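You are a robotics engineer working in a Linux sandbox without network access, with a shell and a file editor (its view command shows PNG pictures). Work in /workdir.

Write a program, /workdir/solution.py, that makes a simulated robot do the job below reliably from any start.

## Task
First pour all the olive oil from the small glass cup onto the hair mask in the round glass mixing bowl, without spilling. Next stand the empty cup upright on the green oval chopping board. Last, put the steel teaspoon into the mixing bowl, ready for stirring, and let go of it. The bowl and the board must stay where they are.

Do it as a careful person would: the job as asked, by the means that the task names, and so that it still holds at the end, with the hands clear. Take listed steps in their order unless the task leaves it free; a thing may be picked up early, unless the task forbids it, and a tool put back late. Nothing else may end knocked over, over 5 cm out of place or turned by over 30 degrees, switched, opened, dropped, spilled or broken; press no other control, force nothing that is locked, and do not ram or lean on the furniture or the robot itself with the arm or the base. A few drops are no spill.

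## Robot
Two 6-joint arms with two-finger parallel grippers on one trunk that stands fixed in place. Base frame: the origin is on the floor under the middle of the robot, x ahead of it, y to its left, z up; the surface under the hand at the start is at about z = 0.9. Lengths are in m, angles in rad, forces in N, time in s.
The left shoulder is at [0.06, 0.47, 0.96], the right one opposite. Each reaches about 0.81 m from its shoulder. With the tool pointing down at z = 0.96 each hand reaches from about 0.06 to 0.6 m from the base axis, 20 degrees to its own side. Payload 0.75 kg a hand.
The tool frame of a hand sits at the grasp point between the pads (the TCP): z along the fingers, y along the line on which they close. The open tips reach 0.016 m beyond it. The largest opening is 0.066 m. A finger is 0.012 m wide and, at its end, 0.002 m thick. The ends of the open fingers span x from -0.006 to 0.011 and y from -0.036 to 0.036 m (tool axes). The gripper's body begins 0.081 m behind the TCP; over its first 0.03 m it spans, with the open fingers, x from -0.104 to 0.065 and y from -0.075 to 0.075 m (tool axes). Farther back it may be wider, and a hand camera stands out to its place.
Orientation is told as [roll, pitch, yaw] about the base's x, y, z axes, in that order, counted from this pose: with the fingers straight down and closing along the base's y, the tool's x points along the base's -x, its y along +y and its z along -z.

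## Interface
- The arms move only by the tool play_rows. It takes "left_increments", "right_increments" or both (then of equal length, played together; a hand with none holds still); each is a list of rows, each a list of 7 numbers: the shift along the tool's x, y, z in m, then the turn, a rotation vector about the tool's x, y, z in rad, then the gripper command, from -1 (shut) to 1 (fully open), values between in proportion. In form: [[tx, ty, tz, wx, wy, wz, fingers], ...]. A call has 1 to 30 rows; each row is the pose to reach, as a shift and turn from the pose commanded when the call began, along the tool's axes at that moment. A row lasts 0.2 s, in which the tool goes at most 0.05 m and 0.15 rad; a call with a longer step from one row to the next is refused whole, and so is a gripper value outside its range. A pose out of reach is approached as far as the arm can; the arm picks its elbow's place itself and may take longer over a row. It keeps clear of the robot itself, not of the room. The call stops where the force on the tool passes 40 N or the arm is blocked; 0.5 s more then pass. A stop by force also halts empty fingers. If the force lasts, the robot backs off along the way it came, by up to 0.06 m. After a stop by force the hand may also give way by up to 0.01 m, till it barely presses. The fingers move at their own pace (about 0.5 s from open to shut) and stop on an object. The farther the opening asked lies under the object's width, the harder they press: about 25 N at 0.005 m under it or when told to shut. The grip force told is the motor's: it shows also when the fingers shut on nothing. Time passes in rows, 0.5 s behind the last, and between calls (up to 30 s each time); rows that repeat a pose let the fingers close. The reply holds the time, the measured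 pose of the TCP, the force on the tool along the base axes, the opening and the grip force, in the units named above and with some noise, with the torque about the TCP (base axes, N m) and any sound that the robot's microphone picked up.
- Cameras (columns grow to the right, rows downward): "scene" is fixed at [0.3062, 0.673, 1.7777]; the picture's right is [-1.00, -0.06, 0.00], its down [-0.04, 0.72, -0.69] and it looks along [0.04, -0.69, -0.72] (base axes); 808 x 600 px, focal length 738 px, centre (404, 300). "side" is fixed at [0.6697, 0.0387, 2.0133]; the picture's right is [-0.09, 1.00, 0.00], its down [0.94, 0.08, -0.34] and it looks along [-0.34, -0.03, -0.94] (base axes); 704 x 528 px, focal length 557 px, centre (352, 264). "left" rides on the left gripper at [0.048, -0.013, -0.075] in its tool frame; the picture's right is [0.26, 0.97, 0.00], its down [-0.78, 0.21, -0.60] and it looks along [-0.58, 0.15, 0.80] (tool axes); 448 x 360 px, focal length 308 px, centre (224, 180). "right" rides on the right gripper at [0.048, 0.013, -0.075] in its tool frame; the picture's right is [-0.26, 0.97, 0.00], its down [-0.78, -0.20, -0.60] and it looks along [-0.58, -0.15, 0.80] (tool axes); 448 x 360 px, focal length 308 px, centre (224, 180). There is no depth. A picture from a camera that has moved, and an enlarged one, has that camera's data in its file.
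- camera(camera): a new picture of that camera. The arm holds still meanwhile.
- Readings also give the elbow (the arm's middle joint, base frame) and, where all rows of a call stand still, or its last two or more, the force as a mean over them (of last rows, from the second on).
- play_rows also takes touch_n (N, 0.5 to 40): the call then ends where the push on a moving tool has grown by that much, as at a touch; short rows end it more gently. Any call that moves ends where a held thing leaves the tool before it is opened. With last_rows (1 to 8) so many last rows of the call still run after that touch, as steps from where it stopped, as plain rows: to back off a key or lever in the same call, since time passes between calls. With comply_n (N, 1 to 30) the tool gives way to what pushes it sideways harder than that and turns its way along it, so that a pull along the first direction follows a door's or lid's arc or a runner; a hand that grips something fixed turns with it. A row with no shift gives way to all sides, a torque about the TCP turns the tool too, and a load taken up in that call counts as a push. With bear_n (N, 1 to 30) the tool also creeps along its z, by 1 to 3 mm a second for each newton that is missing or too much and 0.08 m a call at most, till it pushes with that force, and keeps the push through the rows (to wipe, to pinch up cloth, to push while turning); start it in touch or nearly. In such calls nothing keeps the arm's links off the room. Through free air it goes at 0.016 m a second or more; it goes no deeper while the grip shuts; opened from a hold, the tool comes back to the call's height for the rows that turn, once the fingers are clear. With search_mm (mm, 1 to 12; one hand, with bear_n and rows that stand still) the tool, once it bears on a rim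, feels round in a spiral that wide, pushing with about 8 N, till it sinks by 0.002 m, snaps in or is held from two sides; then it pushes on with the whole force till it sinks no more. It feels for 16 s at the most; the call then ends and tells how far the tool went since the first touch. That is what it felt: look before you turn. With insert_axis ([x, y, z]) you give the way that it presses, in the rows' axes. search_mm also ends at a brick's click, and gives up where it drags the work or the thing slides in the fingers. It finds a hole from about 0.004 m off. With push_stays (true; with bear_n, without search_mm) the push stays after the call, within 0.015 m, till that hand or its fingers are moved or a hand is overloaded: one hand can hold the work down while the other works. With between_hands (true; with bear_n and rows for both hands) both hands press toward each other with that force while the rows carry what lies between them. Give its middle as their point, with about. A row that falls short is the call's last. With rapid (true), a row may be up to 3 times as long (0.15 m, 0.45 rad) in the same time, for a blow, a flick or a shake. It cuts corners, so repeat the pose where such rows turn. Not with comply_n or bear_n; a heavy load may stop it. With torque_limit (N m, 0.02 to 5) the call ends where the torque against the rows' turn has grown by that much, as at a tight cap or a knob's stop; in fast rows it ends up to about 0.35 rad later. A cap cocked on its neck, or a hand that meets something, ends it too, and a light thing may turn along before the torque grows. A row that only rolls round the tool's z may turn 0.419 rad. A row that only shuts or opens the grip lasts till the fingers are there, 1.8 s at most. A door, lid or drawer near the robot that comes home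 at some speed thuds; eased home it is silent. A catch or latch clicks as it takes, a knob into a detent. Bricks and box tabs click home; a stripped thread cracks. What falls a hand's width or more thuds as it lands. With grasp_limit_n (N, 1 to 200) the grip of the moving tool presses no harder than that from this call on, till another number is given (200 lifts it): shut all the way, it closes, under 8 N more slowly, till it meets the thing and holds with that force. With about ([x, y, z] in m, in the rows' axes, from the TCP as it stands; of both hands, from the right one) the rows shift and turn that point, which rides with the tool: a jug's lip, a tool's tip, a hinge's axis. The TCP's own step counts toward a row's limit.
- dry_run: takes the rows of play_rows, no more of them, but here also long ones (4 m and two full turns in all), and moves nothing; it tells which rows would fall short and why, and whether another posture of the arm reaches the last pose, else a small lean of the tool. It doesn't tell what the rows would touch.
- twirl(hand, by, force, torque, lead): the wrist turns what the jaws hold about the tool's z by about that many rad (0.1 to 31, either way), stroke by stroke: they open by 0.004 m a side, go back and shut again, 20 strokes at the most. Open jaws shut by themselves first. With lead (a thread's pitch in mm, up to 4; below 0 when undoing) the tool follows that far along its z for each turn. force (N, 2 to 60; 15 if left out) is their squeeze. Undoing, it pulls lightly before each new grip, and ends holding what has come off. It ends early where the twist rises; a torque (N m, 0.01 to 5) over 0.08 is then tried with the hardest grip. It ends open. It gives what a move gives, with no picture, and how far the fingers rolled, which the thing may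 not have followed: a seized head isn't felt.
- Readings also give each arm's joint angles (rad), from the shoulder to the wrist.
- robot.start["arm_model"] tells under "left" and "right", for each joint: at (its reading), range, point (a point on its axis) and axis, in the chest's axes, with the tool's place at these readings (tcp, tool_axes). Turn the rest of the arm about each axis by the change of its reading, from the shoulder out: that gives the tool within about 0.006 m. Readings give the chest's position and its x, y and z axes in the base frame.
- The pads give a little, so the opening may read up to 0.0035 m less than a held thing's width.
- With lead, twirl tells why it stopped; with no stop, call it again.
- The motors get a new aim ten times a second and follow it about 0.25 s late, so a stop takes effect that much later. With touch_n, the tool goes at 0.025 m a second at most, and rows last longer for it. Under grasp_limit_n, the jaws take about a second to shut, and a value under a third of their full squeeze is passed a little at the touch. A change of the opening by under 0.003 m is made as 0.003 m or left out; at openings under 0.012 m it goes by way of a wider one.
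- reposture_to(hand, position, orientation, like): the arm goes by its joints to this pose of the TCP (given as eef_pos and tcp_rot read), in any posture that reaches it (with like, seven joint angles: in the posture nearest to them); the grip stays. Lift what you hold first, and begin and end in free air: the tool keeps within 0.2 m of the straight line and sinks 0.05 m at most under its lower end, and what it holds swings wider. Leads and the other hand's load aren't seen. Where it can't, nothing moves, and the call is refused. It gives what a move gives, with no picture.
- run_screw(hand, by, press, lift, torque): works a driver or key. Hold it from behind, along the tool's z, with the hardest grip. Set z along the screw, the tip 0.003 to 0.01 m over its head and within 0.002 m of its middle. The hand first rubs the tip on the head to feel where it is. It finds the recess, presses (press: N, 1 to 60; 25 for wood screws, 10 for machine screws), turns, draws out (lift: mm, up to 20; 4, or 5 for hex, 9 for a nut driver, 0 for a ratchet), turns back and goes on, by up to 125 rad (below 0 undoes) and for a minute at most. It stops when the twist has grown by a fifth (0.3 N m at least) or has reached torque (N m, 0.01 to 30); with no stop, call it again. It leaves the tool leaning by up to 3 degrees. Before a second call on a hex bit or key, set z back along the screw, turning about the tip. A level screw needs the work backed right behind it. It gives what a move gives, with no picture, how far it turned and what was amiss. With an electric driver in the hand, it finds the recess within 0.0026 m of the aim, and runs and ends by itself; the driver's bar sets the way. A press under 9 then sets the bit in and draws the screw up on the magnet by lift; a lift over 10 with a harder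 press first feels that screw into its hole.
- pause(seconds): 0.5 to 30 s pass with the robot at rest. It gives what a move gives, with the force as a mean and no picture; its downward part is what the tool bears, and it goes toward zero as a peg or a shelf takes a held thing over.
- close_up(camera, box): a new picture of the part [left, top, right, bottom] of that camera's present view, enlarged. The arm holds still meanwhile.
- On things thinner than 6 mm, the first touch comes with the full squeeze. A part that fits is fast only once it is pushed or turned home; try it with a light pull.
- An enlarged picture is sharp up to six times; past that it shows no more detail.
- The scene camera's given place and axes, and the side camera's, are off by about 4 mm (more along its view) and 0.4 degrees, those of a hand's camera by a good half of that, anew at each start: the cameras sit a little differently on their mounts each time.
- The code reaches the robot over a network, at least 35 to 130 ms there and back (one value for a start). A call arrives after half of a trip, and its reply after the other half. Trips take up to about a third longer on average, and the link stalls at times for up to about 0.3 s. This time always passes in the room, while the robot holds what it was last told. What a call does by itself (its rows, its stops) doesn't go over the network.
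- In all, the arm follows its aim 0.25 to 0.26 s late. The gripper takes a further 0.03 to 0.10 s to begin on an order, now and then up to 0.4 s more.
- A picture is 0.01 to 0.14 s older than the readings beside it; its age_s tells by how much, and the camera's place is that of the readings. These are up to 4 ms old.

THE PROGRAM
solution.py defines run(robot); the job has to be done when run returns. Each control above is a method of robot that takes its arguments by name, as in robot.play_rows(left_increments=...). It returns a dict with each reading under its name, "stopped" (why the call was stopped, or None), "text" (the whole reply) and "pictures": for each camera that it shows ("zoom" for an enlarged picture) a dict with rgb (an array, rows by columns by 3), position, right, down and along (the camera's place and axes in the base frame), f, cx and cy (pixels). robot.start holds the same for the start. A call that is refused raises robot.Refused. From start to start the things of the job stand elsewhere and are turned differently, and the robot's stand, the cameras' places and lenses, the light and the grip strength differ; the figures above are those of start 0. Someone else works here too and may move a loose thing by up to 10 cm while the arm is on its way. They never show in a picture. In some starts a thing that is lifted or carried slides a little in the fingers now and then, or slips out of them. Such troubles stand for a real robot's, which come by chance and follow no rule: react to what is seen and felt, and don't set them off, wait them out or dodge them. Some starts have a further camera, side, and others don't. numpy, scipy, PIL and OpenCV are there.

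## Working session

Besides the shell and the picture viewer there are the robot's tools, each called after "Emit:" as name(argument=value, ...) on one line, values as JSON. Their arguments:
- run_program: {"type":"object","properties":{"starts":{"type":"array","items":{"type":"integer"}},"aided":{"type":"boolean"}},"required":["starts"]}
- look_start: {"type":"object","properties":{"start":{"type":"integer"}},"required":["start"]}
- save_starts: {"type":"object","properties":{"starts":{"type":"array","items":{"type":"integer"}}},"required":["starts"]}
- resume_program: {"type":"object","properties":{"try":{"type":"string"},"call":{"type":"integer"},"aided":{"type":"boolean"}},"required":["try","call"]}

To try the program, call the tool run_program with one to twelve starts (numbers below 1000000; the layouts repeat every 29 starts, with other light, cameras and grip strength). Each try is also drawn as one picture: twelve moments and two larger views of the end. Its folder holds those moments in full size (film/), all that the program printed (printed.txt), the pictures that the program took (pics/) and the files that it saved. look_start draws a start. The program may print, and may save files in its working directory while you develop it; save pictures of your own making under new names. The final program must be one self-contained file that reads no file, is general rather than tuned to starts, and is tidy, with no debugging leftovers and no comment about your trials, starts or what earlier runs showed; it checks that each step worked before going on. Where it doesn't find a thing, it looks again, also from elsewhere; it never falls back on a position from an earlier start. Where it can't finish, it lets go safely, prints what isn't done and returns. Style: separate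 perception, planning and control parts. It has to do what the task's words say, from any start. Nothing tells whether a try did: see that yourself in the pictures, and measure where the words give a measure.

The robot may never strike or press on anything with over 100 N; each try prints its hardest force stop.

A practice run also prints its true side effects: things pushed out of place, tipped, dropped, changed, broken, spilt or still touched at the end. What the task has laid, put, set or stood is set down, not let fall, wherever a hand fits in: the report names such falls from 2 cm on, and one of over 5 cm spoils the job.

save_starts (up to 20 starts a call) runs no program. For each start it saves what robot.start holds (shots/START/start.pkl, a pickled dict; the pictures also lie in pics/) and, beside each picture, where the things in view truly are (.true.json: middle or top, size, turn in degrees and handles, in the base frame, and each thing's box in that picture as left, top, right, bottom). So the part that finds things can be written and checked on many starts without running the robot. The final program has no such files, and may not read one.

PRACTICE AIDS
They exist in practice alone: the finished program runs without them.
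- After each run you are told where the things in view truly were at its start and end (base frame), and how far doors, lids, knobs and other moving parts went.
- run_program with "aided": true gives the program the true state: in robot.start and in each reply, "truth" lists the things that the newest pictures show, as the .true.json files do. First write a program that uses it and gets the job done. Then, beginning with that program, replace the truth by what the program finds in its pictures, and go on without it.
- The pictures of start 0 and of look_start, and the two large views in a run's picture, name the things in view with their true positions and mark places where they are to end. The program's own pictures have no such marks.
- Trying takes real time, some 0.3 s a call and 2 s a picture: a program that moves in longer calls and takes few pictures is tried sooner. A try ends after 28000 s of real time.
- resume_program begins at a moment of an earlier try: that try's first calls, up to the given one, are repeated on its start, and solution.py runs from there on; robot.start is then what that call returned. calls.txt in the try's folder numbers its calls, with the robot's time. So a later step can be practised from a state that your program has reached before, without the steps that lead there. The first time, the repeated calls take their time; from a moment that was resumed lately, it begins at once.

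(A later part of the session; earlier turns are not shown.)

```bash
cd /workdir && cp solution.py dev/final_040.py && cat runs/040_start255/printed.txt; ls runs/040_start255; ls runs/040_start255/pics | wc -l; cat dev/sheet.py; sed -n 1,520p runs/040_start255/calls.txt | cut -c1-70 | awk 'NR%1==0' | awk '{printf "%s | ", $0; if (NR%4==0) print ""}' | head -140
```

```text
Done: the oil is poured, the cup stands on the board, the teaspoon is in the bowl.
calls.txt
film
film.png
pics
printed.txt
solution.py
222
import sys,glob,os
from PIL import Image, ImageDraw
run,cam,lo,hi=sys.argv[1],sys.argv[2],int(sys.argv[3]),int(sys.argv[4]); cols=int(sys.argv[5]) if len(sys.argv)>5 else 8
fs=[f for f in sorted(glob.glob(f'runs/{run}/pics/*_{cam}.png')) if lo<=int(os.path.basename(f).split('_')[0])<=hi]
w=1400//cols; h=int(w*.8)
S=Image.new('RGB',(w*cols,h*((len(fs)+cols-1)//cols)))
for i,f in enumerate(fs):
    im=Image.open(f).convert('RGB').resize((w,h),Image.LANCZOS); ImageDraw.Draw(im).text((3,3),os.path.basename(f)[:3],fill='red'); S.paste(im,(i%cols*w,i//cols*h))
S.save(sys.argv[6] if len(sys.argv)>6 else 'dev/t.png'); print(len(fs))
1 0.1 s camera | 2 0.2 s camera | 3 6.4 s play_rows | 4 6.5 s camera | 
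5 8.8 s play_rows | 6 8.9 s camera | 7 10.5 s play_rows | 8 11.9 s play_rows | 
9 13.1 s play_rows | 10 13.2 s camera | 11 15.2 s play_rows | 12 15.2 s camera | 
13 17.2 s play_rows | 14 17.3 s camera | 15 18.3 s play_rows | 16 19.5 s play_rows | 
17 20.7 s play_rows | 18 22.5 s play_rows | 19 24.3 s play_rows | 20 25.3 s play_rows | 
21 25.3 s camera | 22 29.4 s play_rows | 23 29.6 s camera | 24 29.7 s camera | 
25 31.4 s camera | 26 33.2 s play_rows | 27 34.4 s play_rows | 28 36.4 s play_rows | 
29 38.6 s play_rows | 30 40.6 s play_rows | 31 42.5 s play_rows | 32 44.5 s play_rows | 
33 46.6 s play_rows | 34 48.6 s play_rows | 35 50.2 s play_rows | 36 54.8 s pause | 
37 56.2 s play_rows | 38 57.6 s play_rows | 39 64.2 s play_rows | 40 65.0 s play_rows | 
41 65.1 s camera | 42 65.2 s camera | 43 71.2 s play_rows | 44 72.1 s play_rows | 
45 72.2 s camera | 46 73.9 s play_rows | 47 74.9 s play_rows | 48 75.8 s play_rows | 
49 76.8 s play_rows | 50 77.8 s play_rows | 51 78.8 s play_rows | 52 79.8 s play_rows | 
53 80.8 s play_rows | 54 81.8 s play_rows | 55 82.8 s play_rows | 56 83.7 s play_rows | 
57 84.7 s play_rows | 58 85.7 s play_rows | 59 86.7 s play_rows | 60 87.7 s play_rows | 
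61 88.7 s play_rows | 62 89.7 s play_rows | 63 90.6 s play_rows | 64 91.6 s play_rows | 
65 92.4 s play_rows | 66 93.2 s play_rows | 67 94.0 s play_rows | 68 95.8 s play_rows | 
69 98.0 s play_rows | 70 99.1 s play_rows | 71 101.3 s play_rows | 72 101.4 s camera | 
73 109.2 s play_rows | 74 109.3 s camera | 75 109.4 s camera | 76 109.5 s camera | 
77 109.7 s camera | 78 117.6 s play_rows | 79 117.7 s camera | 80 120.8 s play_rows | 
81 120.9 s camera | 82 126.7 s play_rows | 83 126.8 s camera | 84 129.1 s play_rows | 
85 131.1 s play_rows | 86 131.1 s camera | 87 133.2 s play_rows | 88 133.2 s camera | 
89 134.0 s play_rows | 90 134.8 s play_rows | 91 135.8 s play_rows | 92 136.8 s play_rows | 
93 137.8 s play_rows | 94 138.8 s play_rows | 95 139.8 s play_rows | 96 140.5 s play_rows | 
97 141.3 s play_rows | 98 141.4 s camera | 99 142.2 s play_rows | 100 143.0 s play_rows | 
101 143.8 s play_rows | 102 144.8 s play_rows | 103 145.8 s play_rows | 104 146.6 s play_rows | 
105 147.3 s play_rows | 106 147.4 s camera | 107 149.4 s play_rows | 108 151.2 s play_rows | 
109 152.2 s play_rows | 110 152.3 s camera | 111 157.1 s play_rows | 112 158.9 s play_rows | 
113 161.7 s play_rows | 114 166.1 s play_rows | 115 166.2 s camera | 116 167.7 s play_rows | 
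117 167.8 s camera | 118 168.2 s camera | 119 168.3 s camera | 120 174.1 s play_rows | 
121 174.1 s camera | 122 177.3 s play_rows | 123 177.4 s camera | 124 182.2 s play_rows | 
125 182.2 s camera | 126 184.5 s play_rows | 127 186.5 s play_rows | 128 186.6 s camera | 
129 188.7 s play_rows | 130 188.8 s camera | 131 189.6 s play_rows | 132 190.5 s play_rows | 
133 191.5 s play_rows | 134 192.5 s play_rows | 135 193.5 s play_rows | 136 194.3 s play_rows | 
137 195.1 s play_rows | 138 195.1 s camera | 139 196.9 s play_rows | 140 198.7 s play_rows | 
141 199.7 s play_rows | 142 199.8 s camera | 143 203.2 s play_rows | 144 205.0 s play_rows | 
145 207.8 s play_rows | 146 208.8 s play_rows | 147 213.1 s play_rows | 148 213.2 s camera | 
149 214.7 s play_rows | 150 214.8 s camera | 151 215.2 s camera | 152 215.3 s camera | 
153 220.7 s play_rows | 154 220.8 s camera | 155 223.7 s play_rows | 156 223.8 s camera | 
157 227.8 s play_rows | 158 227.9 s camera | 159 230.4 s play_rows | 160 232.2 s play_rows | 
161 232.9 s play_rows | 162 233.0 s camera | 163 234.8 s play_rows | 164 235.6 s play_rows | 
165 235.7 s camera | 166 236.5 s play_rows | 167 237.3 s play_rows | 168 238.1 s play_rows | 
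169 239.1 s play_rows | 170 240.0 s play_rows | 171 241.0 s play_rows | 172 242.0 s play_rows | 
173 243.0 s play_rows | 174 243.8 s play_rows | 175 244.6 s play_rows | 176 244.6 s camera | 
177 245.4 s play_rows | 178 246.2 s play_rows | 179 247.0 s play_rows | 180 247.8 s play_rows | 
181 248.8 s play_rows | 182 249.8 s play_rows | 183 250.6 s play_rows | 184 251.3 s play_rows | 
185 251.4 s camera | 186 253.2 s play_rows | 187 255.0 s play_rows | 188 256.0 s play_rows | 
189 256.1 s camera | 190 258.9 s play_rows | 191 261.5 s play_rows | 192 264.3 s play_rows | 
193 268.5 s play_rows | 194 268.6 s camera | 195 270.3 s play_rows | 196 270.4 s camera | 
197 270.9 s camera | 198 271.0 s camera | 199 276.8 s play_rows | 200 276.9 s camera | 
201 280.0 s play_rows | 202 280.1 s camera | 203 284.4 s play_rows | 204 284.5 s camera | 
205 286.8 s play_rows | 206 288.8 s play_rows | 207 289.6 s play_rows | 208 289.6 s camera | 
209 291.7 s play_rows | 210 291.8 s camera | 211 292.6 s play_rows | 212 293.4 s play_rows | 
213 294.4 s play_rows | 214 295.4 s play_rows | 215 296.4 s play_rows | 216 297.3 s play_rows | 
217 298.3 s play_rows | 218 299.1 s play_rows | 219 299.9 s play_rows | 220 300.0 s camera | 
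221 301.8 s play_rows | 222 303.6 s play_rows | 223 304.6 s play_rows | 224 304.6 s camera | 
225 312.0 s play_rows | 226 312.9 s play_rows | 227 313.0 s camera | 228 313.1 s camera | 
229 315.1 s camera | 230 322.2 s play_rows | 231 323.6 s play_rows | 232 324.6 s play_rows | 
233 325.6 s play_rows | 234 326.5 s play_rows | 235 327.5 s play_rows | 236 328.5 s play_rows | 
237 329.5 s play_rows | 238 330.5 s play_rows | 239 331.5 s play_rows | 240 332.4 s play_rows | 
241 333.4 s play_rows | 242 334.4 s play_rows | 243 335.5 s play_rows | 244 336.5 s play_rows | 
245 337.5 s play_rows | 246 338.5 s play_rows | 247 339.4 s play_rows | 248 340.4 s play_rows | 
249 341.4 s play_rows | 250 342.4 s play_rows | 251 343.4 s play_rows | 252 344.4 s play_rows | 
253 345.4 s play_rows | 254 346.4 s play_rows | 255 347.4 s play_rows | 256 348.3 s play_rows | 
257 349.3 s play_rows | 258 350.3 s play_rows | 259 351.3 s play_rows | 260 352.3 s play_rows | 
261 353.3 s play_rows | 262 354.3 s play_rows | 263 355.2 s play_rows | 264 356.2 s play_rows | 
265 357.2 s play_rows | 266 358.2 s play_rows | 267 359.2 s play_rows | 268 360.2 s play_rows | 
269 361.2 s play_rows | 270 362.1 s play_rows | 271 363.1 s play_rows | 272 364.1 s play_rows | 
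273 365.1 s play_rows | 274 366.1 s play_rows | 275 367.1 s play_rows | 276 368.1 s play_rows | 
277 369.1 s play_rows | 278 370.0 s play_rows | 279 370.8 s play_rows | 280 371.6 s play_rows | 
281 372.4 s play_rows | 282 375.0 s play_rows | 283 377.4 s play_rows | 284 378.6 s play_rows | 
285 381.4 s play_rows | 286 385.6 s play_rows | 287 385.7 s camera | 288 387.4 s play_rows | 
289 387.4 s camera | 290 387.9 s camera | 291 388.0 s camera | 292 394.5 s play_rows | 
293 394.6 s camera | 294 397.8 s play_rows | 295 397.9 s camera | 296 402.6 s play_rows | 
297 402.7 s camera | 298 405.1 s play_rows | 299 407.1 s play_rows | 300 407.8 s play_rows | 
301 407.9 s camera | 302 409.8 s play_rows | 303 410.6 s play_rows | 304 410.7 s camera | 
305 411.5 s play_rows | 306 412.5 s play_rows | 307 413.4 s play_rows | 308 414.4 s play_rows | 
309 415.4 s play_rows | 310 416.4 s play_rows | 311 417.2 s play_rows | 312 418.0 s play_rows | 
313 418.1 s camera | 314 418.9 s play_rows | 315 419.6 s play_rows | 316 420.4 s play_rows | 
317 421.4 s play_rows | 318 422.4 s play_rows | 319 423.2 s play_rows | 320 424.0 s play_rows | 
321 424.1 s camera | 322 425.9 s play_rows | 323 427.7 s play_rows | 324 428.6 s play_rows | 
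325 428.7 s camera | 326 436.2 s play_rows | 327 437.5 s play_rows | 328 437.6 s camera | 
329 437.7 s camera | 330 439.5 s camera | 331 446.8 s play_rows | 332 447.6 s play_rows | 
333 449.0 s play_rows | 334 450.0 s play_rows | 335 450.9 s play_rows | 336 451.9 s play_rows | 
337 452.9 s play_rows | 338 453.9 s play_rows | 339 454.9 s play_rows | 340 455.9 s play_rows | 
341 456.9 s play_rows | 342 457.9 s play_rows | 343 458.9 s play_rows | 344 459.8 s play_rows | 
345 460.8 s play_rows | 346 461.8 s play_rows | 347 462.8 s play_rows | 348 463.8 s play_rows | 
349 464.8 s play_rows | 350 465.8 s play_rows | 351 466.7 s play_rows | 352 467.7 s play_rows | 
353 468.7 s play_rows | 354 469.7 s play_rows | 355 470.7 s play_rows | 356 471.7 s play_rows | 
357 472.6 s play_rows | 358 473.6 s play_rows | 359 474.6 s play_rows | 360 475.6 s play_rows | 
361 476.6 s play_rows | 362 477.6 s play_rows | 363 478.6 s play_rows | 364 479.6 s play_rows | 
365 480.5 s play_rows | 366 481.5 s play_rows | 367 482.5 s play_rows | 368 483.5 s play_rows | 
369 484.5 s play_rows | 370 485.5 s play_rows | 371 486.5 s play_rows | 372 487.4 s play_rows | 
373 488.4 s play_rows | 374 489.4 s play_rows | 375 490.4 s play_rows | 376 491.4 s play_rows | 
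377 492.4 s play_rows | 378 493.2 s play_rows | 379 493.9 s play_rows | 380 494.7 s play_rows | 
381 497.8 s play_rows | 382 500.2 s play_rows | 383 501.4 s play_rows | 384 503.9 s play_rows | 
385 508.7 s play_rows | 386 508.8 s camera | 387 510.4 s play_rows | 388 510.5 s camera | 
389 511.0 s camera | 390 511.1 s camera | 391 516.8 s play_rows | 392 516.8 s camera | 
393 519.8 s play_rows | 394 519.9 s camera | 395 525.2 s play_rows | 396 525.2 s camera | 
397 527.5 s play_rows | 398 529.5 s play_rows | 399 529.6 s camera | 400 531.6 s play_rows | 
401 531.7 s camera | 402 532.5 s play_rows | 403 533.3 s play_rows | 404 534.3 s play_rows | 
405 535.3 s play_rows | 406 536.3 s play_rows | 407 537.4 s play_rows | 408 538.4 s play_rows | 
409 539.1 s play_rows | 410 539.9 s play_rows | 411 540.0 s camera | 412 540.8 s play_rows | 
413 541.6 s play_rows | 414 542.6 s play_rows | 415 543.5 s play_rows | 416 544.3 s play_rows | 
417 545.1 s play_rows | 418 545.2 s camera | 419 546.0 s play_rows | 420 546.8 s play_rows | 
421 547.6 s play_rows | 422 548.5 s play_rows | 423 549.5 s play_rows | 424 550.5 s play_rows | 
425 551.3 s play_rows | 426 551.4 s camera | 427 552.2 s play_rows | 428 553.0 s play_rows | 
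429 553.8 s play_rows | 430 554.6 s play_rows | 431 555.4 s play_rows | 432 556.3 s play_rows | 
433 557.1 s play_rows | 434 557.9 s play_rows | 435 559.7 s play_rows | 436 561.5 s play_rows | 
437 562.5 s play_rows | 438 562.5 s camera | 439 564.0 s play_rows | 440 565.4 s play_rows | 
441 566.4 s play_rows | 442 567.4 s play_rows | 443 568.4 s play_rows | 444 569.4 s play_rows | 
445 570.4 s play_rows | 446 571.4 s play_rows | 447 572.3 s play_rows | 448 573.3 s play_rows | 
449 574.3 s play_rows | 450 575.3 s play_rows | 451 576.3 s play_rows | 452 577.3 s play_rows | 
453 578.3 s play_rows | 454 579.3 s play_rows | 455 580.0 s play_rows | 456 580.8 s play_rows | 
457 583.5 s play_rows | 458 585.9 s play_rows | 459 586.8 s play_rows | 460 589.4 s play_rows | 
461 594.8 s play_rows | 462 594.9 s camera | 463 596.7 s play_rows | 464 596.8 s camera | 
465 597.3 s camera | 466 597.4 s camera | 467 603.2 s play_rows | 468 603.2 s camera | 
469 606.3 s play_rows | 470 606.4 s camera | 471 612.3 s play_rows | 472 612.4 s camera | 
473 614.5 s play_rows | 474 616.5 s play_rows | 475 616.5 s camera | 476 618.6 s play_rows | 
477 618.7 s camera | 478 619.5 s play_rows | 479 620.3 s play_rows | 480 621.2 s play_rows | 
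481 622.2 s play_rows | 482 623.2 s play_rows | 483 624.2 s play_rows | 484 625.2 s play_rows | 
485 626.0 s play_rows | 486 626.8 s play_rows | 487 626.8 s camera | 488 628.6 s play_rows | 
489 630.4 s play_rows | 490 631.7 s play_rows | 491 631.8 s camera | 492 639.1 s play_rows | 
493 641.5 s play_rows | 494 641.6 s camera | 495 641.7 s camera | 496 643.6 s camera | 
497 651.8 s play_rows | 498 652.6 s play_rows | 499 655.4 s play_rows | 500 657.6 s play_rows | 
501 660.0 s play_rows | 502 661.1 s play_rows | 503 663.1 s play_rows | 504 663.2 s camera | 
505 667.6 s play_rows | 
```

View /workdir/runs/040_start255/film.png

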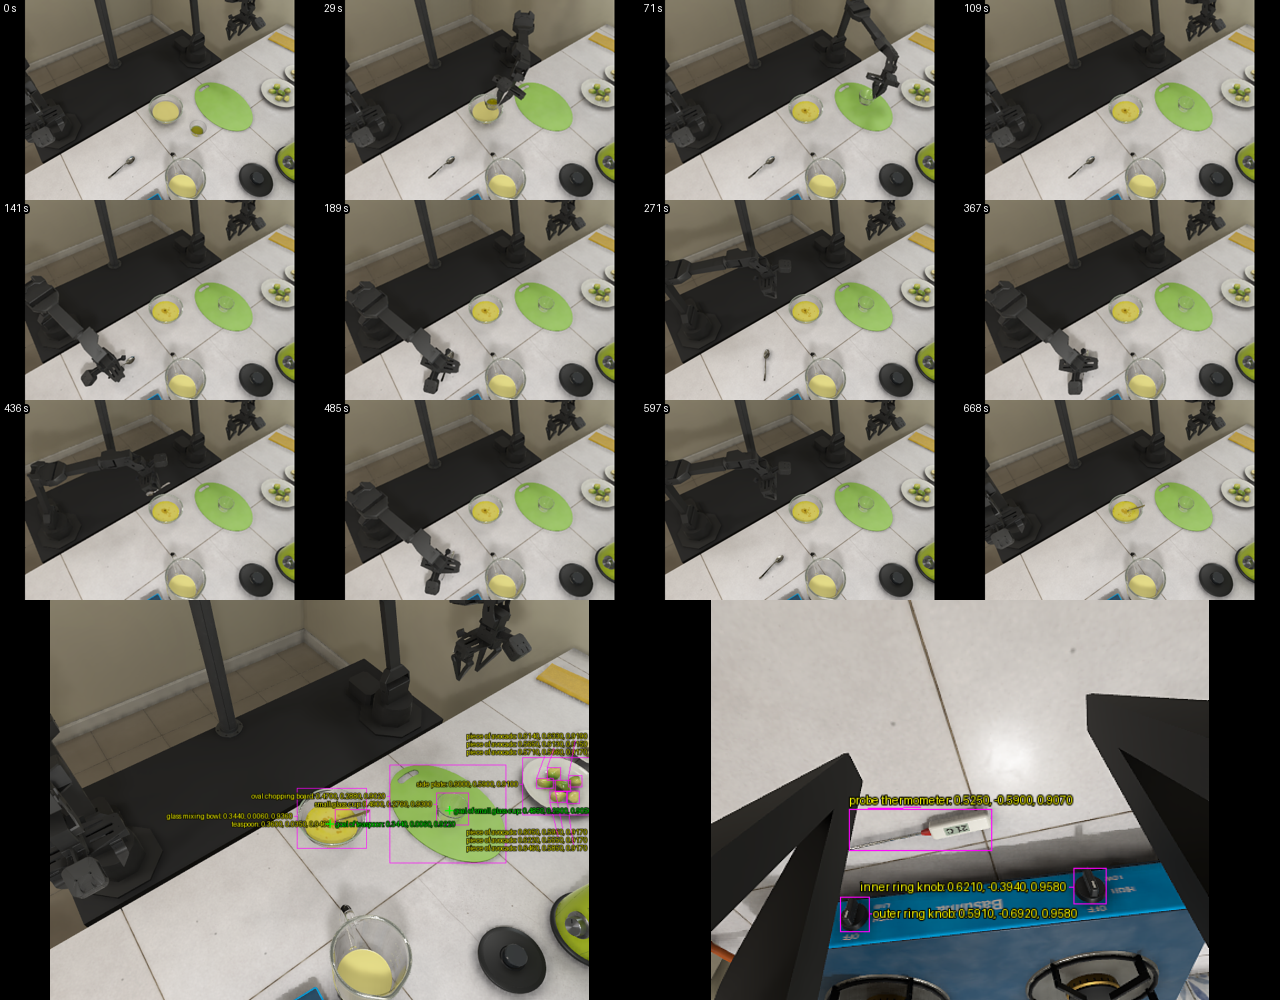

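```bash
cd /workdir && ls runs/040_start255/pics | grep png | tr '\n' ' '; python dev/sheet.py 040_start255 right 0 999 8 dev/t.png; cat src/e_task.py
```

```text
000_left.png 000_right.png 000_scene.png 000_side.png 001_scene.png 002_side.png 005_left.png 007_left.png 012_left.png 014_left.png 017_left.png 025_left.png 028_scene.png 029_side.png 030_left.png 051_scene.png 052_side.png 056_left.png 088_left.png 091_scene.png 092_side.png 093_scene.png 094_side.png 097_right.png 099_right.png 102_right.png 105_right.png 107_right.png 119_right.png 127_right.png 132_right.png 138_right.png 141_right.png 142_scene.png 143_side.png 145_right.png 148_right.png 150_right.png 153_right.png 156_right.png 164_right.png 169_right.png 176_right.png 178_right.png 179_scene.png 180_side.png 182_right.png 184_right.png 187_right.png 191_right.png 194_right.png 206_right.png 215_right.png 220_right.png 226_right.png 228_right.png 229_scene.png 230_side.png 232_right.png 234_right.png 236_right.png 241_right.png 243_right.png 253_right.png 258_right.png 261_scene.png 262_side.png 263_right.png 324_right.png 327_right.png 328_scene.png 329_side.png 331_right.png 333_right.png 335_right.png 339_right.png 343_right.png 352_right.png 360_right.png 364_right.png 368_scene.png 369_side.png 370_right.png 428_right.png 430_right.png 431_scene.png 432_side.png 434_right.png 436_right.png 438_right.png 441_right.png 443_right.png 454_right.png 461_right.png 469_right.png 481_right.png 506_right.png 508_right.png 509_scene.png 510_side.png 512_right.png 514_right.png 516_right.png 519_right.png 521_right.png 531_right.png 536_right.png 539_scene.png 540_side.png 541_right.png 549_right.png 71
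# ======================================================================================
# The job
# ======================================================================================

TRIES = 12
DRIP_TIME = 4
STRAY = 0.25  # what shows farther than this from where a thing left the hand is taken for something else


class Job:
    def __init__(self, robot):
        self.robot, self.places, self.sightings = robot, {}, {}
        self.left, self.right = Arm(robot, "left", self.places), Arm(robot, "right", self.places)
        self.cameras = [name for name in ("scene", "side") if name in robot.start["pictures"]]
        self.pour_target, self.tipped = None, False

    # ---- Looking

    def fixed_views(self):
        return {name: View(self.robot.camera(camera=name)["pictures"][name]) for name in self.cameras}

    def survey(self, *kinds):
        """Updates the places of those things that the fixed cameras show."""
        views = self.fixed_views()
        for kind in kinds:
            found = {camera: find(view, kind, FIXED_SPREAD) for camera, view in views.items()}
            found = {camera: sighting for camera, sighting in found.items() if sighting}
            if found:
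                self.sightings[kind.name] = {camera: sighting.pose for camera, sighting in found.items()}
                self.places[kind.name] = max(found.values(), key=lambda s: s.merit).pose
        if "jug" not in self.places and "bowl" in self.places:
            jug = find_jug(views.values(), [self.places[name] for name in ("bowl", "cup") if name in self.places])
            if jug is not None:
                self.places["jug"] = jug

    def bowl_shift(self):
        """How far the bowl has been moved since the last survey, each fixed camera compared with itself."""
        before, views, shifts = self.sightings.get("bowl", {}), self.fixed_views(), []
        for camera, place in before.items():
            stayed = fit_outline(views[camera], BOWL, place, FIXED_SPREAD)
            shifts.append((stayed.score * stayed.seen + 0.02, stayed.pose[:3, 3] - place[:3, 3]))
            sighting = find(views[camera], BOWL, FIXED_SPREAD, place)
            if sighting:
                moved = fit_outline(views[camera], BOWL, sighting.pose, FIXED_SPREAD)
                shifts.append((moved.score * moved.seen, moved.pose[:3, 3] - place[:3, 3]))
        shift = max(shifts, key=lambda s: s[0])[1] * [1, 1, 0] if shifts else np.zeros(3)
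        if np.linalg.norm(shift) < 0.012:
            return None
        self.sightings["bowl"] = {camera: shifted(place, shift) for camera, place in before.items()}
        self.places["bowl"] = shifted(self.places["bowl"], shift)
        return shift

    def spots(self, arm, kind):
        """Where to look for a thing: where it was, where the fixed cameras see it now, then all over the counter."""
        if kind.name in self.places:
            yield self.places[kind.name]
        if kind.patch:
            if not arm.hold:
                arm.travel(arm.home)
            self.survey(kind)
            if kind.name in self.places:
                yield self.places[kind.name]
        side = np.sign(arm.home[1, 3])
        for y, x in product((0.2, 0.05, 0.35, -0.1, 0.5), (0.38, 0.52)):
            yield pose(np.eye(3), [x, side * y, TABLE_Z])

    def look_at(self, arm, kind, spot):
        """The pose of the thing near the spot as the hand's camera shows it, or None."""
        spot = pose(np.eye(3), [*spot[:2, 3], TABLE_Z])
        try:
            goal = arm.plan.look(spot, kind.name, arm.hold)
        except Trouble:
            return None
        arm.opening = arm.opening if arm.hold else FULL_OPENING
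        arm.travel(goal)
        view = arm.view()
        sighting = find(view, kind, HAND_SPREAD, spot)
        if not sighting and kind in FAINT:
            sighting = find(view, FAINT[kind], HAND_SPREAD, spot)
        return sighting.pose if sighting else None

    def sight(self, arm, kind):
        """The thing's pose, measured by the hand's camera with the thing in the middle of its view."""
        for spot in self.spots(arm, kind):
            place = self.look_at(arm, kind, spot)
            if place is not None and distance(place, spot) > 0.05:
                place = self.look_at(arm, kind, place)
            if place is not None and distance(place, arm.let_go.get(kind.name, place)) < STRAY:
                self.places[kind.name] = place
                return place
        raise Missing(f"the {kind.name} was not found")

    def recheck(self, arm, kind, guess, check):
        place = confirm(arm.view(), kind, guess, check)
        if place is None:
            raise Trouble(f"the {kind.name} is not where it was expected")
        return place

    def check_hold(self, arm, kind):
        """Measures how the thing now lies in the fingers and gives the view. If in doubt, sets the thing back."""
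        view, guess = arm.view(), arm.tool @ arm.hold.pose
        if kind is HELD_CUP and confirm(view, kind, guess, CUP_AS_GRIPPED, arm.tool) is not None:
            return view
        place = confirm(view, kind, guess, HELD[kind.name], arm.tool)
        if place is None or arm.width < GRIP_WIDTHS[kind.name][0]:
            arm.set_back()
            raise Trouble(f"the {kind.name} does not lie in the fingers as it should")
        arm.hold = Hold(kind.name, inverse(arm.tool) @ place)
        return view

    # ---- The cup

    def take_cup(self):
        arm = self.left
        cup = self.sight(arm, EMPTY_CUP if self.tipped else CUP)
        pinch, azimuth = arm.plan.cup_pinch(cup, self.places["bowl"])
        cup = upright(cup, CUP_HEIGHT, azimuth)
        backward = 0.2 * UP - (cup @ pinch)[:3, 2]
        arm.opening = OPENINGS["cup"]
        arm.travel(shifted(cup @ pinch, 0.09 * backward))
        for back, check in ((0.055, CUP_AHEAD), (RIM_CLEARANCE, CUP_BELOW), (0, CUP_ASTRIDE)):
            arm.reach(shifted(cup @ pinch, back * backward), 0.05, 0.003)
            cup = self.recheck(arm, CUP, cup, check)
        arm.reach(cup @ pinch, 0.03)
        arm.grasp(Hold("cup", inverse(pinch)))
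        arm.rise(0.04)
        self.check_hold(arm, HELD_CUP)

    def bring_cup_over_bowl(self):
        arm = self.left
        for _ in range(TRIES):
            arm.carry(arm.plan.pour(self.pour_target, arm.hold)[0])
            shift = self.bowl_shift()
            if shift is None:
                return
            self.pour_target = shifted(self.pour_target, shift)
        raise Trouble("the bowl does not stay in one place")

    def tip_cup(self):
        arm = self.left
        self.check_hold(arm, HELD_CUP)
        path = arm.plan.pour(self.pour_target, arm.hold)
        arm.reach(path[0], 0.05, 0.006, 2)
        for first in range(1, len(path), 3):
            arm.follow(path[first:first + 3], rate=0.3)
        self.tipped = True
        self.robot.pause(seconds=DRIP_TIME)
        arm.rise(0.025)
        arm.follow([shifted(T, 0.02 * UP) for T in path[-2::-1]])

    def bring_cup_over_board(self):
        arm = self.left
        rest = arm.plan.set_down(shifted(self.places["board"], BOARD_HEIGHT * UP), arm.hold)
        if distance(arm.tool, rest) > 0.08:
            arm.carry(shifted(rest, 0.06 * UP))
        arm.reach(shifted(rest, 0.04 * UP), 0.05, 0.006, 2)

    def pour_oil(self):
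        arm = self.left
        self.survey(BOWL, BOARD, *([] if self.tipped else [CUP]))
        if "board" not in self.places:
            self.sight(arm, BOARD)
        if not arm.hold:
            self.pour_target = upright(self.sight(arm, BOWL), BOWL_HEIGHT)
            self.take_cup()
        for _ in range(3):
            if self.tipped and oil_share(self.check_hold(arm, HELD_CUP), arm.tool @ arm.hold.pose) < 0.15:
                return
            self.bring_cup_over_bowl()
            self.tip_cup()
            self.survey(BOARD)
            self.bring_cup_over_board()
        raise Missing("oil stays in the cup")

    def stand_cup(self):
        arm = self.left
        if not arm.hold:
            self.take_cup()
        self.bring_cup_over_board()
        arm.touch_down(0.016, 0.08)
        arm.release(OPENINGS["cup"])
        arm.rise(0.06)
        cup = self.sight(arm, EMPTY_CUP)
        arm.travel(arm.home)
        self.survey(BOARD)
        x, y, _ = apply(inverse(self.places["board"]), apply(cup, CUP_HEIGHT * UP))
        if cup[2, 2] < np.cos(0.25) or not oval(0.075, 0.065)(x, y):
            raise Trouble("the cup does not stand in the middle of the board")

    # ---- The spoon

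    def approach_spoon(self):
        """Brings the open fingers over the handle. Gives the spoon's pose and the pinch."""
        arm = self.right
        spoon = on_counter(self.sight(arm, SPOON))
        arm.travel(arm.plan.watch(spoon, arm.plan.spoon_pinch(spoon, 0.07)))
        spoon = on_counter(self.recheck(arm, SPOON, spoon, SPOON_AHEAD))
        grasp, arm.opening = spoon @ arm.plan.spoon_pinch(spoon, 0.07, arm.tool).pose, OPENINGS["spoon"]
        arm.follow([shifted(grasp, 0.07 * UP)], 0.08)
        arm.reach(shifted(grasp, 0.03 * UP), 0.05, 0.004)
        spoon = on_counter(self.recheck(arm, SPOON, spoon, SPOON_BELOW))
        pinch = arm.plan.spoon_pinch(spoon, 0.012, arm.tool)
        arm.reach(shifted(spoon @ pinch.pose, 0.012 * UP), 0.03, 0.003, 2)
        return spoon, pinch

    def straddle_handle(self, spoon, pinch):
        """Puts the fingertips on the counter with the handle midway, since a push from one side would roll it over."""
        arm = self.right
        for look in range(4):
            view = arm.view()
            handle = handle_middle(view, spoon, pinch.x)
            if handle is None:
                raise Trouble("the spoon's handle does not show between the fingers")
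            aside = apply(inverse(arm.tool), handle)[1] - fingers_middle(view, arm.tool, arm.width)
            if look and abs(aside) < 0.0012:
                return
            arm.sidestep(aside)
            arm.touch_down(0, 0.05)

    def take_spoon(self):
        arm = self.right
        spoon, pinch = self.approach_spoon()
        self.straddle_handle(spoon, pinch)
        if not pinch.square:
            goal = arm.plan.draw_clear(arm.tool, pinch)
            arm.set_fingers(0)
            arm.reach(goal, 0.04, 0.01, 2)
            self.places["spoon"] = on_counter(arm.tool @ inverse(pinch.pose))
            raise Trouble("the spoon lay too close to other things")
        arm.grasp(Hold("spoon", inverse(pinch.pose)))
        arm.rise(0.04)
        self.check_hold(arm, SPOON)

    def lean_spoon(self, bowl):
        """Lets the held spoon down until its tip is on the bowl's floor, and leans it on the rim."""
        arm = self.right
        arm.carry(arm.plan.put_in(bowl, arm.hold)[0])
        if self.bowl_shift() is not None:
            raise Trouble("the bowl has been moved")
        spoon = arm.tool @ arm.hold.pose
        if spoon_dangles(self.check_hold(arm, SPOON), spoon, arm.tool):
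            arm.set_back()
            raise Trouble("the spoon has swung down in the fingers")
        _, halfway, rest = arm.plan.put_in(bowl, arm.hold, arm.tool)
        arm.reach(halfway, 0.06, 0.004, 3)
        arm.reach(rest, 0.03, 0.003, 2)
        arm.release(0.024)
        arm.rise(0.07)

    def spoon_in_bowl(self):
        """Whether the handle shows rising from the mask, in a look at the bowl's far side or at its near side."""
        arm, bowl = self.right, self.places["bowl"]
        arm.opening = FULL_OPENING
        for beyond in (0.04, -0.02):
            arm.travel(arm.plan.look(shifted(bowl, beyond * heading(arm.plan.azimuth(bowl))), "bowl", None))
            if shows_handle(arm.view(), bowl):
                return True
        return False

    def put_spoon(self):
        arm = self.right
        if arm.hold or arm.pickup is None or not self.spoon_in_bowl():
            self.survey(BOWL, *([] if arm.hold else [SPOON]))
            bowl = upright(self.sight(arm, BOWL), BOWL_HEIGHT, 0)
            if not arm.hold:
                self.take_spoon()
            self.lean_spoon(bowl)
            if not self.spoon_in_bowl():
                raise Trouble("the spoon does not show in the bowl")
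        arm.travel(arm.home)

    # ---- Going on and giving up

    def step_back(self, arm, grip_anew):
        """Frees an empty hand from whatever it is at, and lifts the hand. To grip anew, sets its load back first."""
        try:
            if not arm.hold and arm.opening < OPENINGS["spoon"]:
                arm.release(OPENINGS["spoon"])
            if arm.tool[2, 3] < TABLE_Z + 0.15:
                arm.rise(0.03 if arm.hold else 0.08)
            if arm.hold and grip_anew:
                arm.set_back()
        except Trouble:
            pass

    def attempt(self, step, arm):
        """Does the step, beginning anew after a mishap. Gives None, or the reason why it stays undone."""
        reason = None
        for _ in range(TRIES):
            try:
                return step()
            except Missing as missing:
                return str(missing)
            except Trouble as trouble:
                self.step_back(arm, grip_anew=str(trouble) == reason)
                reason = str(trouble)
        return reason

    def withdraw(self, arm):
        """Sets a held thing back and takes the hand away."""
        if arm.hold:
            arm.set_back()
        if distance(arm.tool, arm.home) > 0.04:
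            arm.travel(arm.home)


def run(robot):
    job = Job(robot)
    steps = [("pour the oil onto the hair mask", job.pour_oil, job.left),
             ("stand the cup on the board", job.stand_cup, job.left),
             ("put the teaspoon into the bowl", job.put_spoon, job.right)]
    for arm in (job.right, job.left):
        job.attempt(lambda: job.withdraw(arm), arm)
    for number, (_, step, arm) in enumerate(steps):
        reason = job.attempt(step, arm)
        if reason:
            job.attempt(lambda: job.withdraw(arm), arm)
            print(f"Not done ({reason}): " + "; ".join(name for name, _, _ in steps[number:]))
            return
    print("Done: the oil is poured, the cup stands on the board, the teaspoon is in the bowl.")
```

View /workdir/dev/t.png

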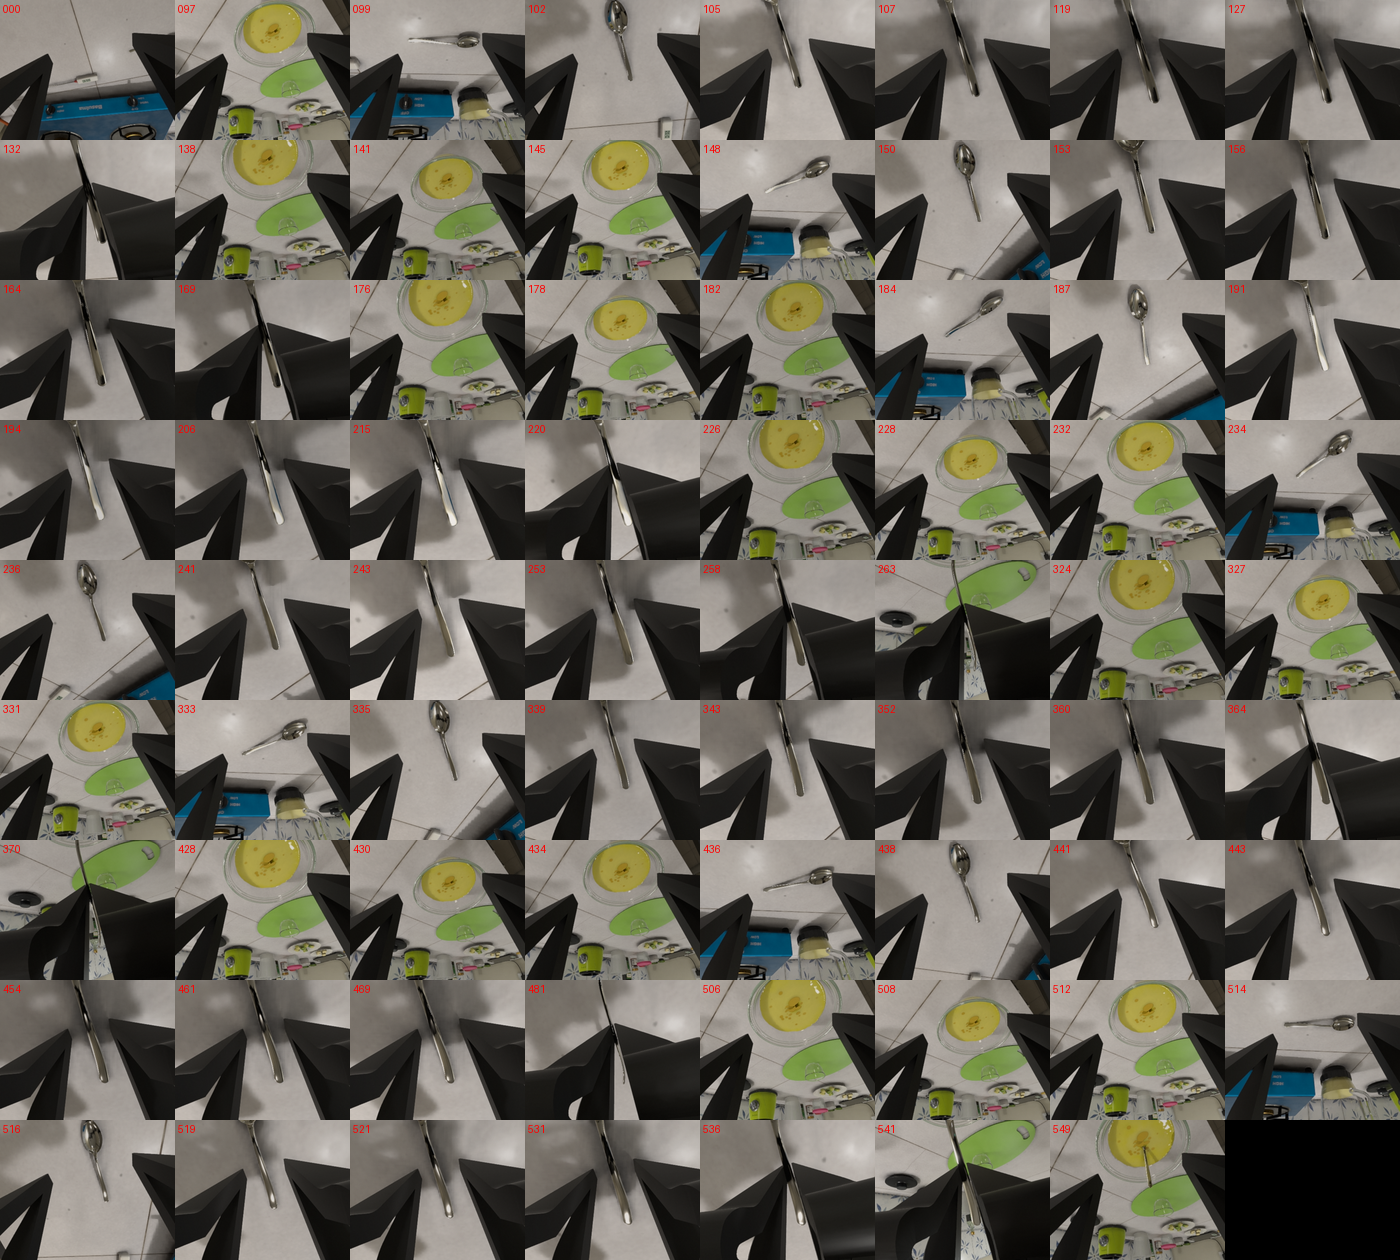

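```bash
cd /workdir && python - <<'E'
from PIL import Image, ImageDraw
ids=['127','132','169','220','258','263','364','536']
S=Image.new('RGB',(448*4,720))
for i,k in enumerate(ids):
    im=Image.open(f'runs/040_start255/pics/{k}_right.png').convert('RGB'); ImageDraw.Draw(im).text((3,3),k,fill='red'); S.paste(im,(i%4*448,i//4*360))
S.save('dev/t.png')
E
cat runs/040_start255/pics/132_right.json; cat src/d_control.py; cat dev/devwrap.py
```

```text
{"position": [0.4622, -0.2956, 1.0396], "right": [0.985, -0.1646, -0.0504], "down": [-0.1206, -0.8689, 0.4802], "along": [-0.1228, -0.4669, -0.8758], "f": 308.0, "cx": 224.0, "cy": 180.0, "age_s": 0.036}# ======================================================================================
# Control: one arm. Its soft joints trail the aim, so moves carry the present lag along.
# ======================================================================================

FULL_OPENING = 0.066
OPENINGS = {"cup": 0.036, "spoon": 0.032}
GRIP_WIDTHS = {"cup": (0.001, 0.014), "spoon": (0.0035, 0.012)}
PROBE_STEP = 0.0035
TOUCH_FORCE, REST_FORCE = 10, 4
ROW_TIME = 0.2


class Arm:
    def __init__(self, robot, side, places):
        self.robot, self.side, self.reply = robot, side, robot.start
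        self.plan = Planner(Kinematics(robot.start["arm_model"][side], robot.start["chest position"]), places)
        self.home = pose(DOWN_AXES, self.plan.kin.shoulder + [0.24, 0, 0.2])
        self.aim, self.opening = self.tool, FULL_OPENING
        self.hold, self.pickup, self.let_go = None, None, {}

    @property
    def tool(self):
        R = Rotation.from_euler("xyz", self.reply[f"{self.side}_tcp_rot"]).as_matrix() @ DOWN_AXES
        return pose(R, self.reply[f"{self.side}_eef_pos"])

    @property
    def width(self):
        return self.reply[f"{self.side}_grip_width"]

    @property
    def push(self):
        return self.reply[f"{self.side}_contact_force"][2]

    def view(self):
        return View(self.robot.camera(camera=self.side)["pictures"][self.side])

    def play(self, aims):
        """Goes through the aims, one a row, and notices when it is stopped or loses its load."""
        for first in range(0, len(aims), 30):
            batch, grip = aims[first:first + 30], 2 * self.opening / FULL_OPENING - 1
            steps = [inverse(self.aim) @ T for T in batch]
            rows = [[*D[:3, 3].tolist(), *turn_vector(D[:3, :3]).tolist(), grip] for D in steps]
            try:
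                self.reply = self.robot.play_rows(**{f"{self.side}_increments": rows})
            except self.robot.Refused as refusal:
                raise Trouble(f"a move was refused: {refusal}") from refusal
            stopped, short = self.reply["stopped"] or "", "out of reach" in self.reply["text"]
            self.aim = self.tool if stopped or short else batch[-1]
            if self.hold and "left the tool" in stopped:
                name, self.hold = self.hold.name, None
                self.plan.places[name] = self.let_go[name] = pose(np.eye(3), [*self.tool[:2, 3], TABLE_Z])
                raise Trouble(f"the {name} slipped out of the fingers")
            if stopped or distance(self.aim, batch[-1]) > 0.02 or angle(self.aim, batch[-1]) > 0.1:
                raise Trouble(stopped or "a pose was out of reach")

    def follow(self, path, speed=0.1, rate=0.5, keep_lag=True):
        """Follows the poses, starting and ending gently."""
        lag, twist = self.aim[:3, 3] - self.tool[:3, 3], self.aim[:3, :3] @ self.tool[:3, :3].T
        if keep_lag and np.linalg.norm(lag) < 0.04:
            path = [pose(twist @ T[:3, :3], T[:3, 3] + lag) for T in path]
        path = [self.aim, *path]
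        times = np.cumsum([0] + [max(distance(A, B) / speed, angle(A, B) / rate, 1e-6) for A, B in zip(path, path[1:])])
        s = np.linspace(0, 1, int(times[-1] * 1.5 / ROW_TIME) + 2)[1:]
        marks = np.interp(s * s * (3 - 2 * s) * times[-1], times, np.arange(len(path)))
        legs = np.minimum(marks.astype(int), len(path) - 2)
        self.play([blend(path[i], path[i + 1], mark - i) for i, mark in zip(legs, marks)])

    def reach(self, goal, speed=0.08, tolerance=0.002, tries=4):
        """Goes straight to the goal and corrects until the readings agree with it."""
        for _ in range(tries):
            if distance(self.tool, goal) < tolerance and angle(self.tool, goal) < 0.025:
                break
            self.follow([goal], speed)

    def rise(self, height):
        self.reach(self.plan.above(self.tool, height), 0.06, 0.008, 2)

    def travel(self, goal):
        self.follow(self.plan.transit(self.tool, goal, self.hold), 0.1 if self.hold else 0.2, 0.7, keep_lag=False)

    def carry(self, goal):
        self.follow(self.plan.carry(self.tool, goal, self.hold))

    def sidestep(self, aside):
        """Moves this far along the line on which the fingers close, until the readings agree."""
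        way, start = self.tool[:3, 1], self.tool[:3, 3]
        for _ in range(4):
            rest = aside - (self.tool[:3, 3] - start) @ way
            if abs(rest) < 0.0008:
                break
            self.play([shifted(self.aim, rest * way)])

    def touch_down(self, free, depth):
        """Sinks by free, then in small steps until the hand stays behind and is pushed back; then eases off."""
        self.follow([shifted(self.tool, -free * UP)], 0.04)
        for _ in range(int(depth / PROBE_STEP)):
            before = self.tool[2, 3]
            self.play([shifted(self.aim, -PROBE_STEP * share * UP) for share in (0.5, 1)])
            if before - self.tool[2, 3] < 0.2 * PROBE_STEP and self.push > TOUCH_FORCE:
                break
        else:
            raise Trouble("no support was felt under the hand")
        for _ in range(5):
            if self.push > REST_FORCE:
                self.play([shifted(self.aim, 0.005 * UP)])

    def set_fingers(self, opening):
        self.opening = opening
        self.play([self.aim] * 5)

    def grasp(self, hold):
        self.set_fingers(0)
        least, most = GRIP_WIDTHS[hold.name]
        if not least < self.width < most:
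            raise Trouble(f"the fingers did not close on the {hold.name} as they should")
        self.hold, self.pickup = hold, self.tool

    def release(self, opening):
        if self.hold:
            self.plan.places[self.hold.name] = self.let_go[self.hold.name] = self.tool @ self.hold.pose
        self.hold = None
        self.set_fingers(opening)

    def set_back(self):
        """Sets the held thing down where it was taken, feeling for the counter from as high up as it may hang."""
        height = np.clip(self.tool[2, 3] - self.pickup[2, 3], 0.04, DANGLES[self.hold.name])
        self.carry(self.plan.above(self.pickup, height))
        self.touch_down(0.016, height + 0.06)
        self.release(OPENINGS[self.hold.name])
        self.rise(0.07)




# ---- dev wrapper
import pickle, sys, traceback
np.set_printoptions(precision=4, suppress=True, linewidth=200)
LOG = []
HIDE_SIDE = False
class Logged:
    def __init__(self, robot):
        self._r = robot; self.start = dict(robot.start); self.Refused = robot.Refused
        self._add("start", {}, robot.start)
        if HIDE_SIDE: self.start["pictures"] = {k: v for k, v in robot.start["pictures"].items() if k != "side"}
    def _add(self, name, kw, r):
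        e = {k: v for k, v in r.items() if k not in ("pictures", "text")}
        e["pictures"] = {c: {k: v for k, v in p.items() if k != "rgb"} for c, p in r["pictures"].items()}
        st = [f for f in traceback.extract_stack()[:-2] if f.filename.endswith("solution.py")]
        e["call"], e["kw"], e["text"], e["fits"], e["notes"] = name, kw, r["text"], [], []
        e["where"] = [f"{f.name}:{f.lineno}" for f in st]
        LOG.append(e)
    def __getattr__(self, name):
        def f(**kw):
            r = getattr(self._r, name)(**kw); self._add(name, kw, r); return r
        return f
_fit, _run, _play, _Tinit = fit_outline, run, Arm.play, Trouble.__init__
def fit_outline(view, kind, guess, spread, pivot=None):
    f = _fit(view, kind, guess, spread, pivot)
    LOG[-1]["fits"].append(dict(kind=kind.name, guess=guess, spread=spread, pose=f.pose, score=f.score, seen=f.seen, origin=view.origin))
    return f
_oil = oil_share
def oil_share(view, cup):
    x = _oil(view, cup); LOG[-1]["notes"].append("oil %.2f" % x); return x
def _p(self, aims, **o):
    try: return _play(self, aims, **o)
    finally: LOG[-1].update(side=self.side, aim=self.aim, hold=self.hold and tuple(self.hold), places=dict(self.plan.places))
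Arm.play = _p
def _t(self, *a):
    _Tinit(self, *a); LOG[-1]["notes"].append(str(a[0])); print("trouble at", len(LOG) - 1, str(a[0])[:100])
Trouble.__init__ = _t
def run(robot):
    try: _run(Logged(robot))
    finally: pickle.dump(LOG, open("log.pkl", "wb"))
```

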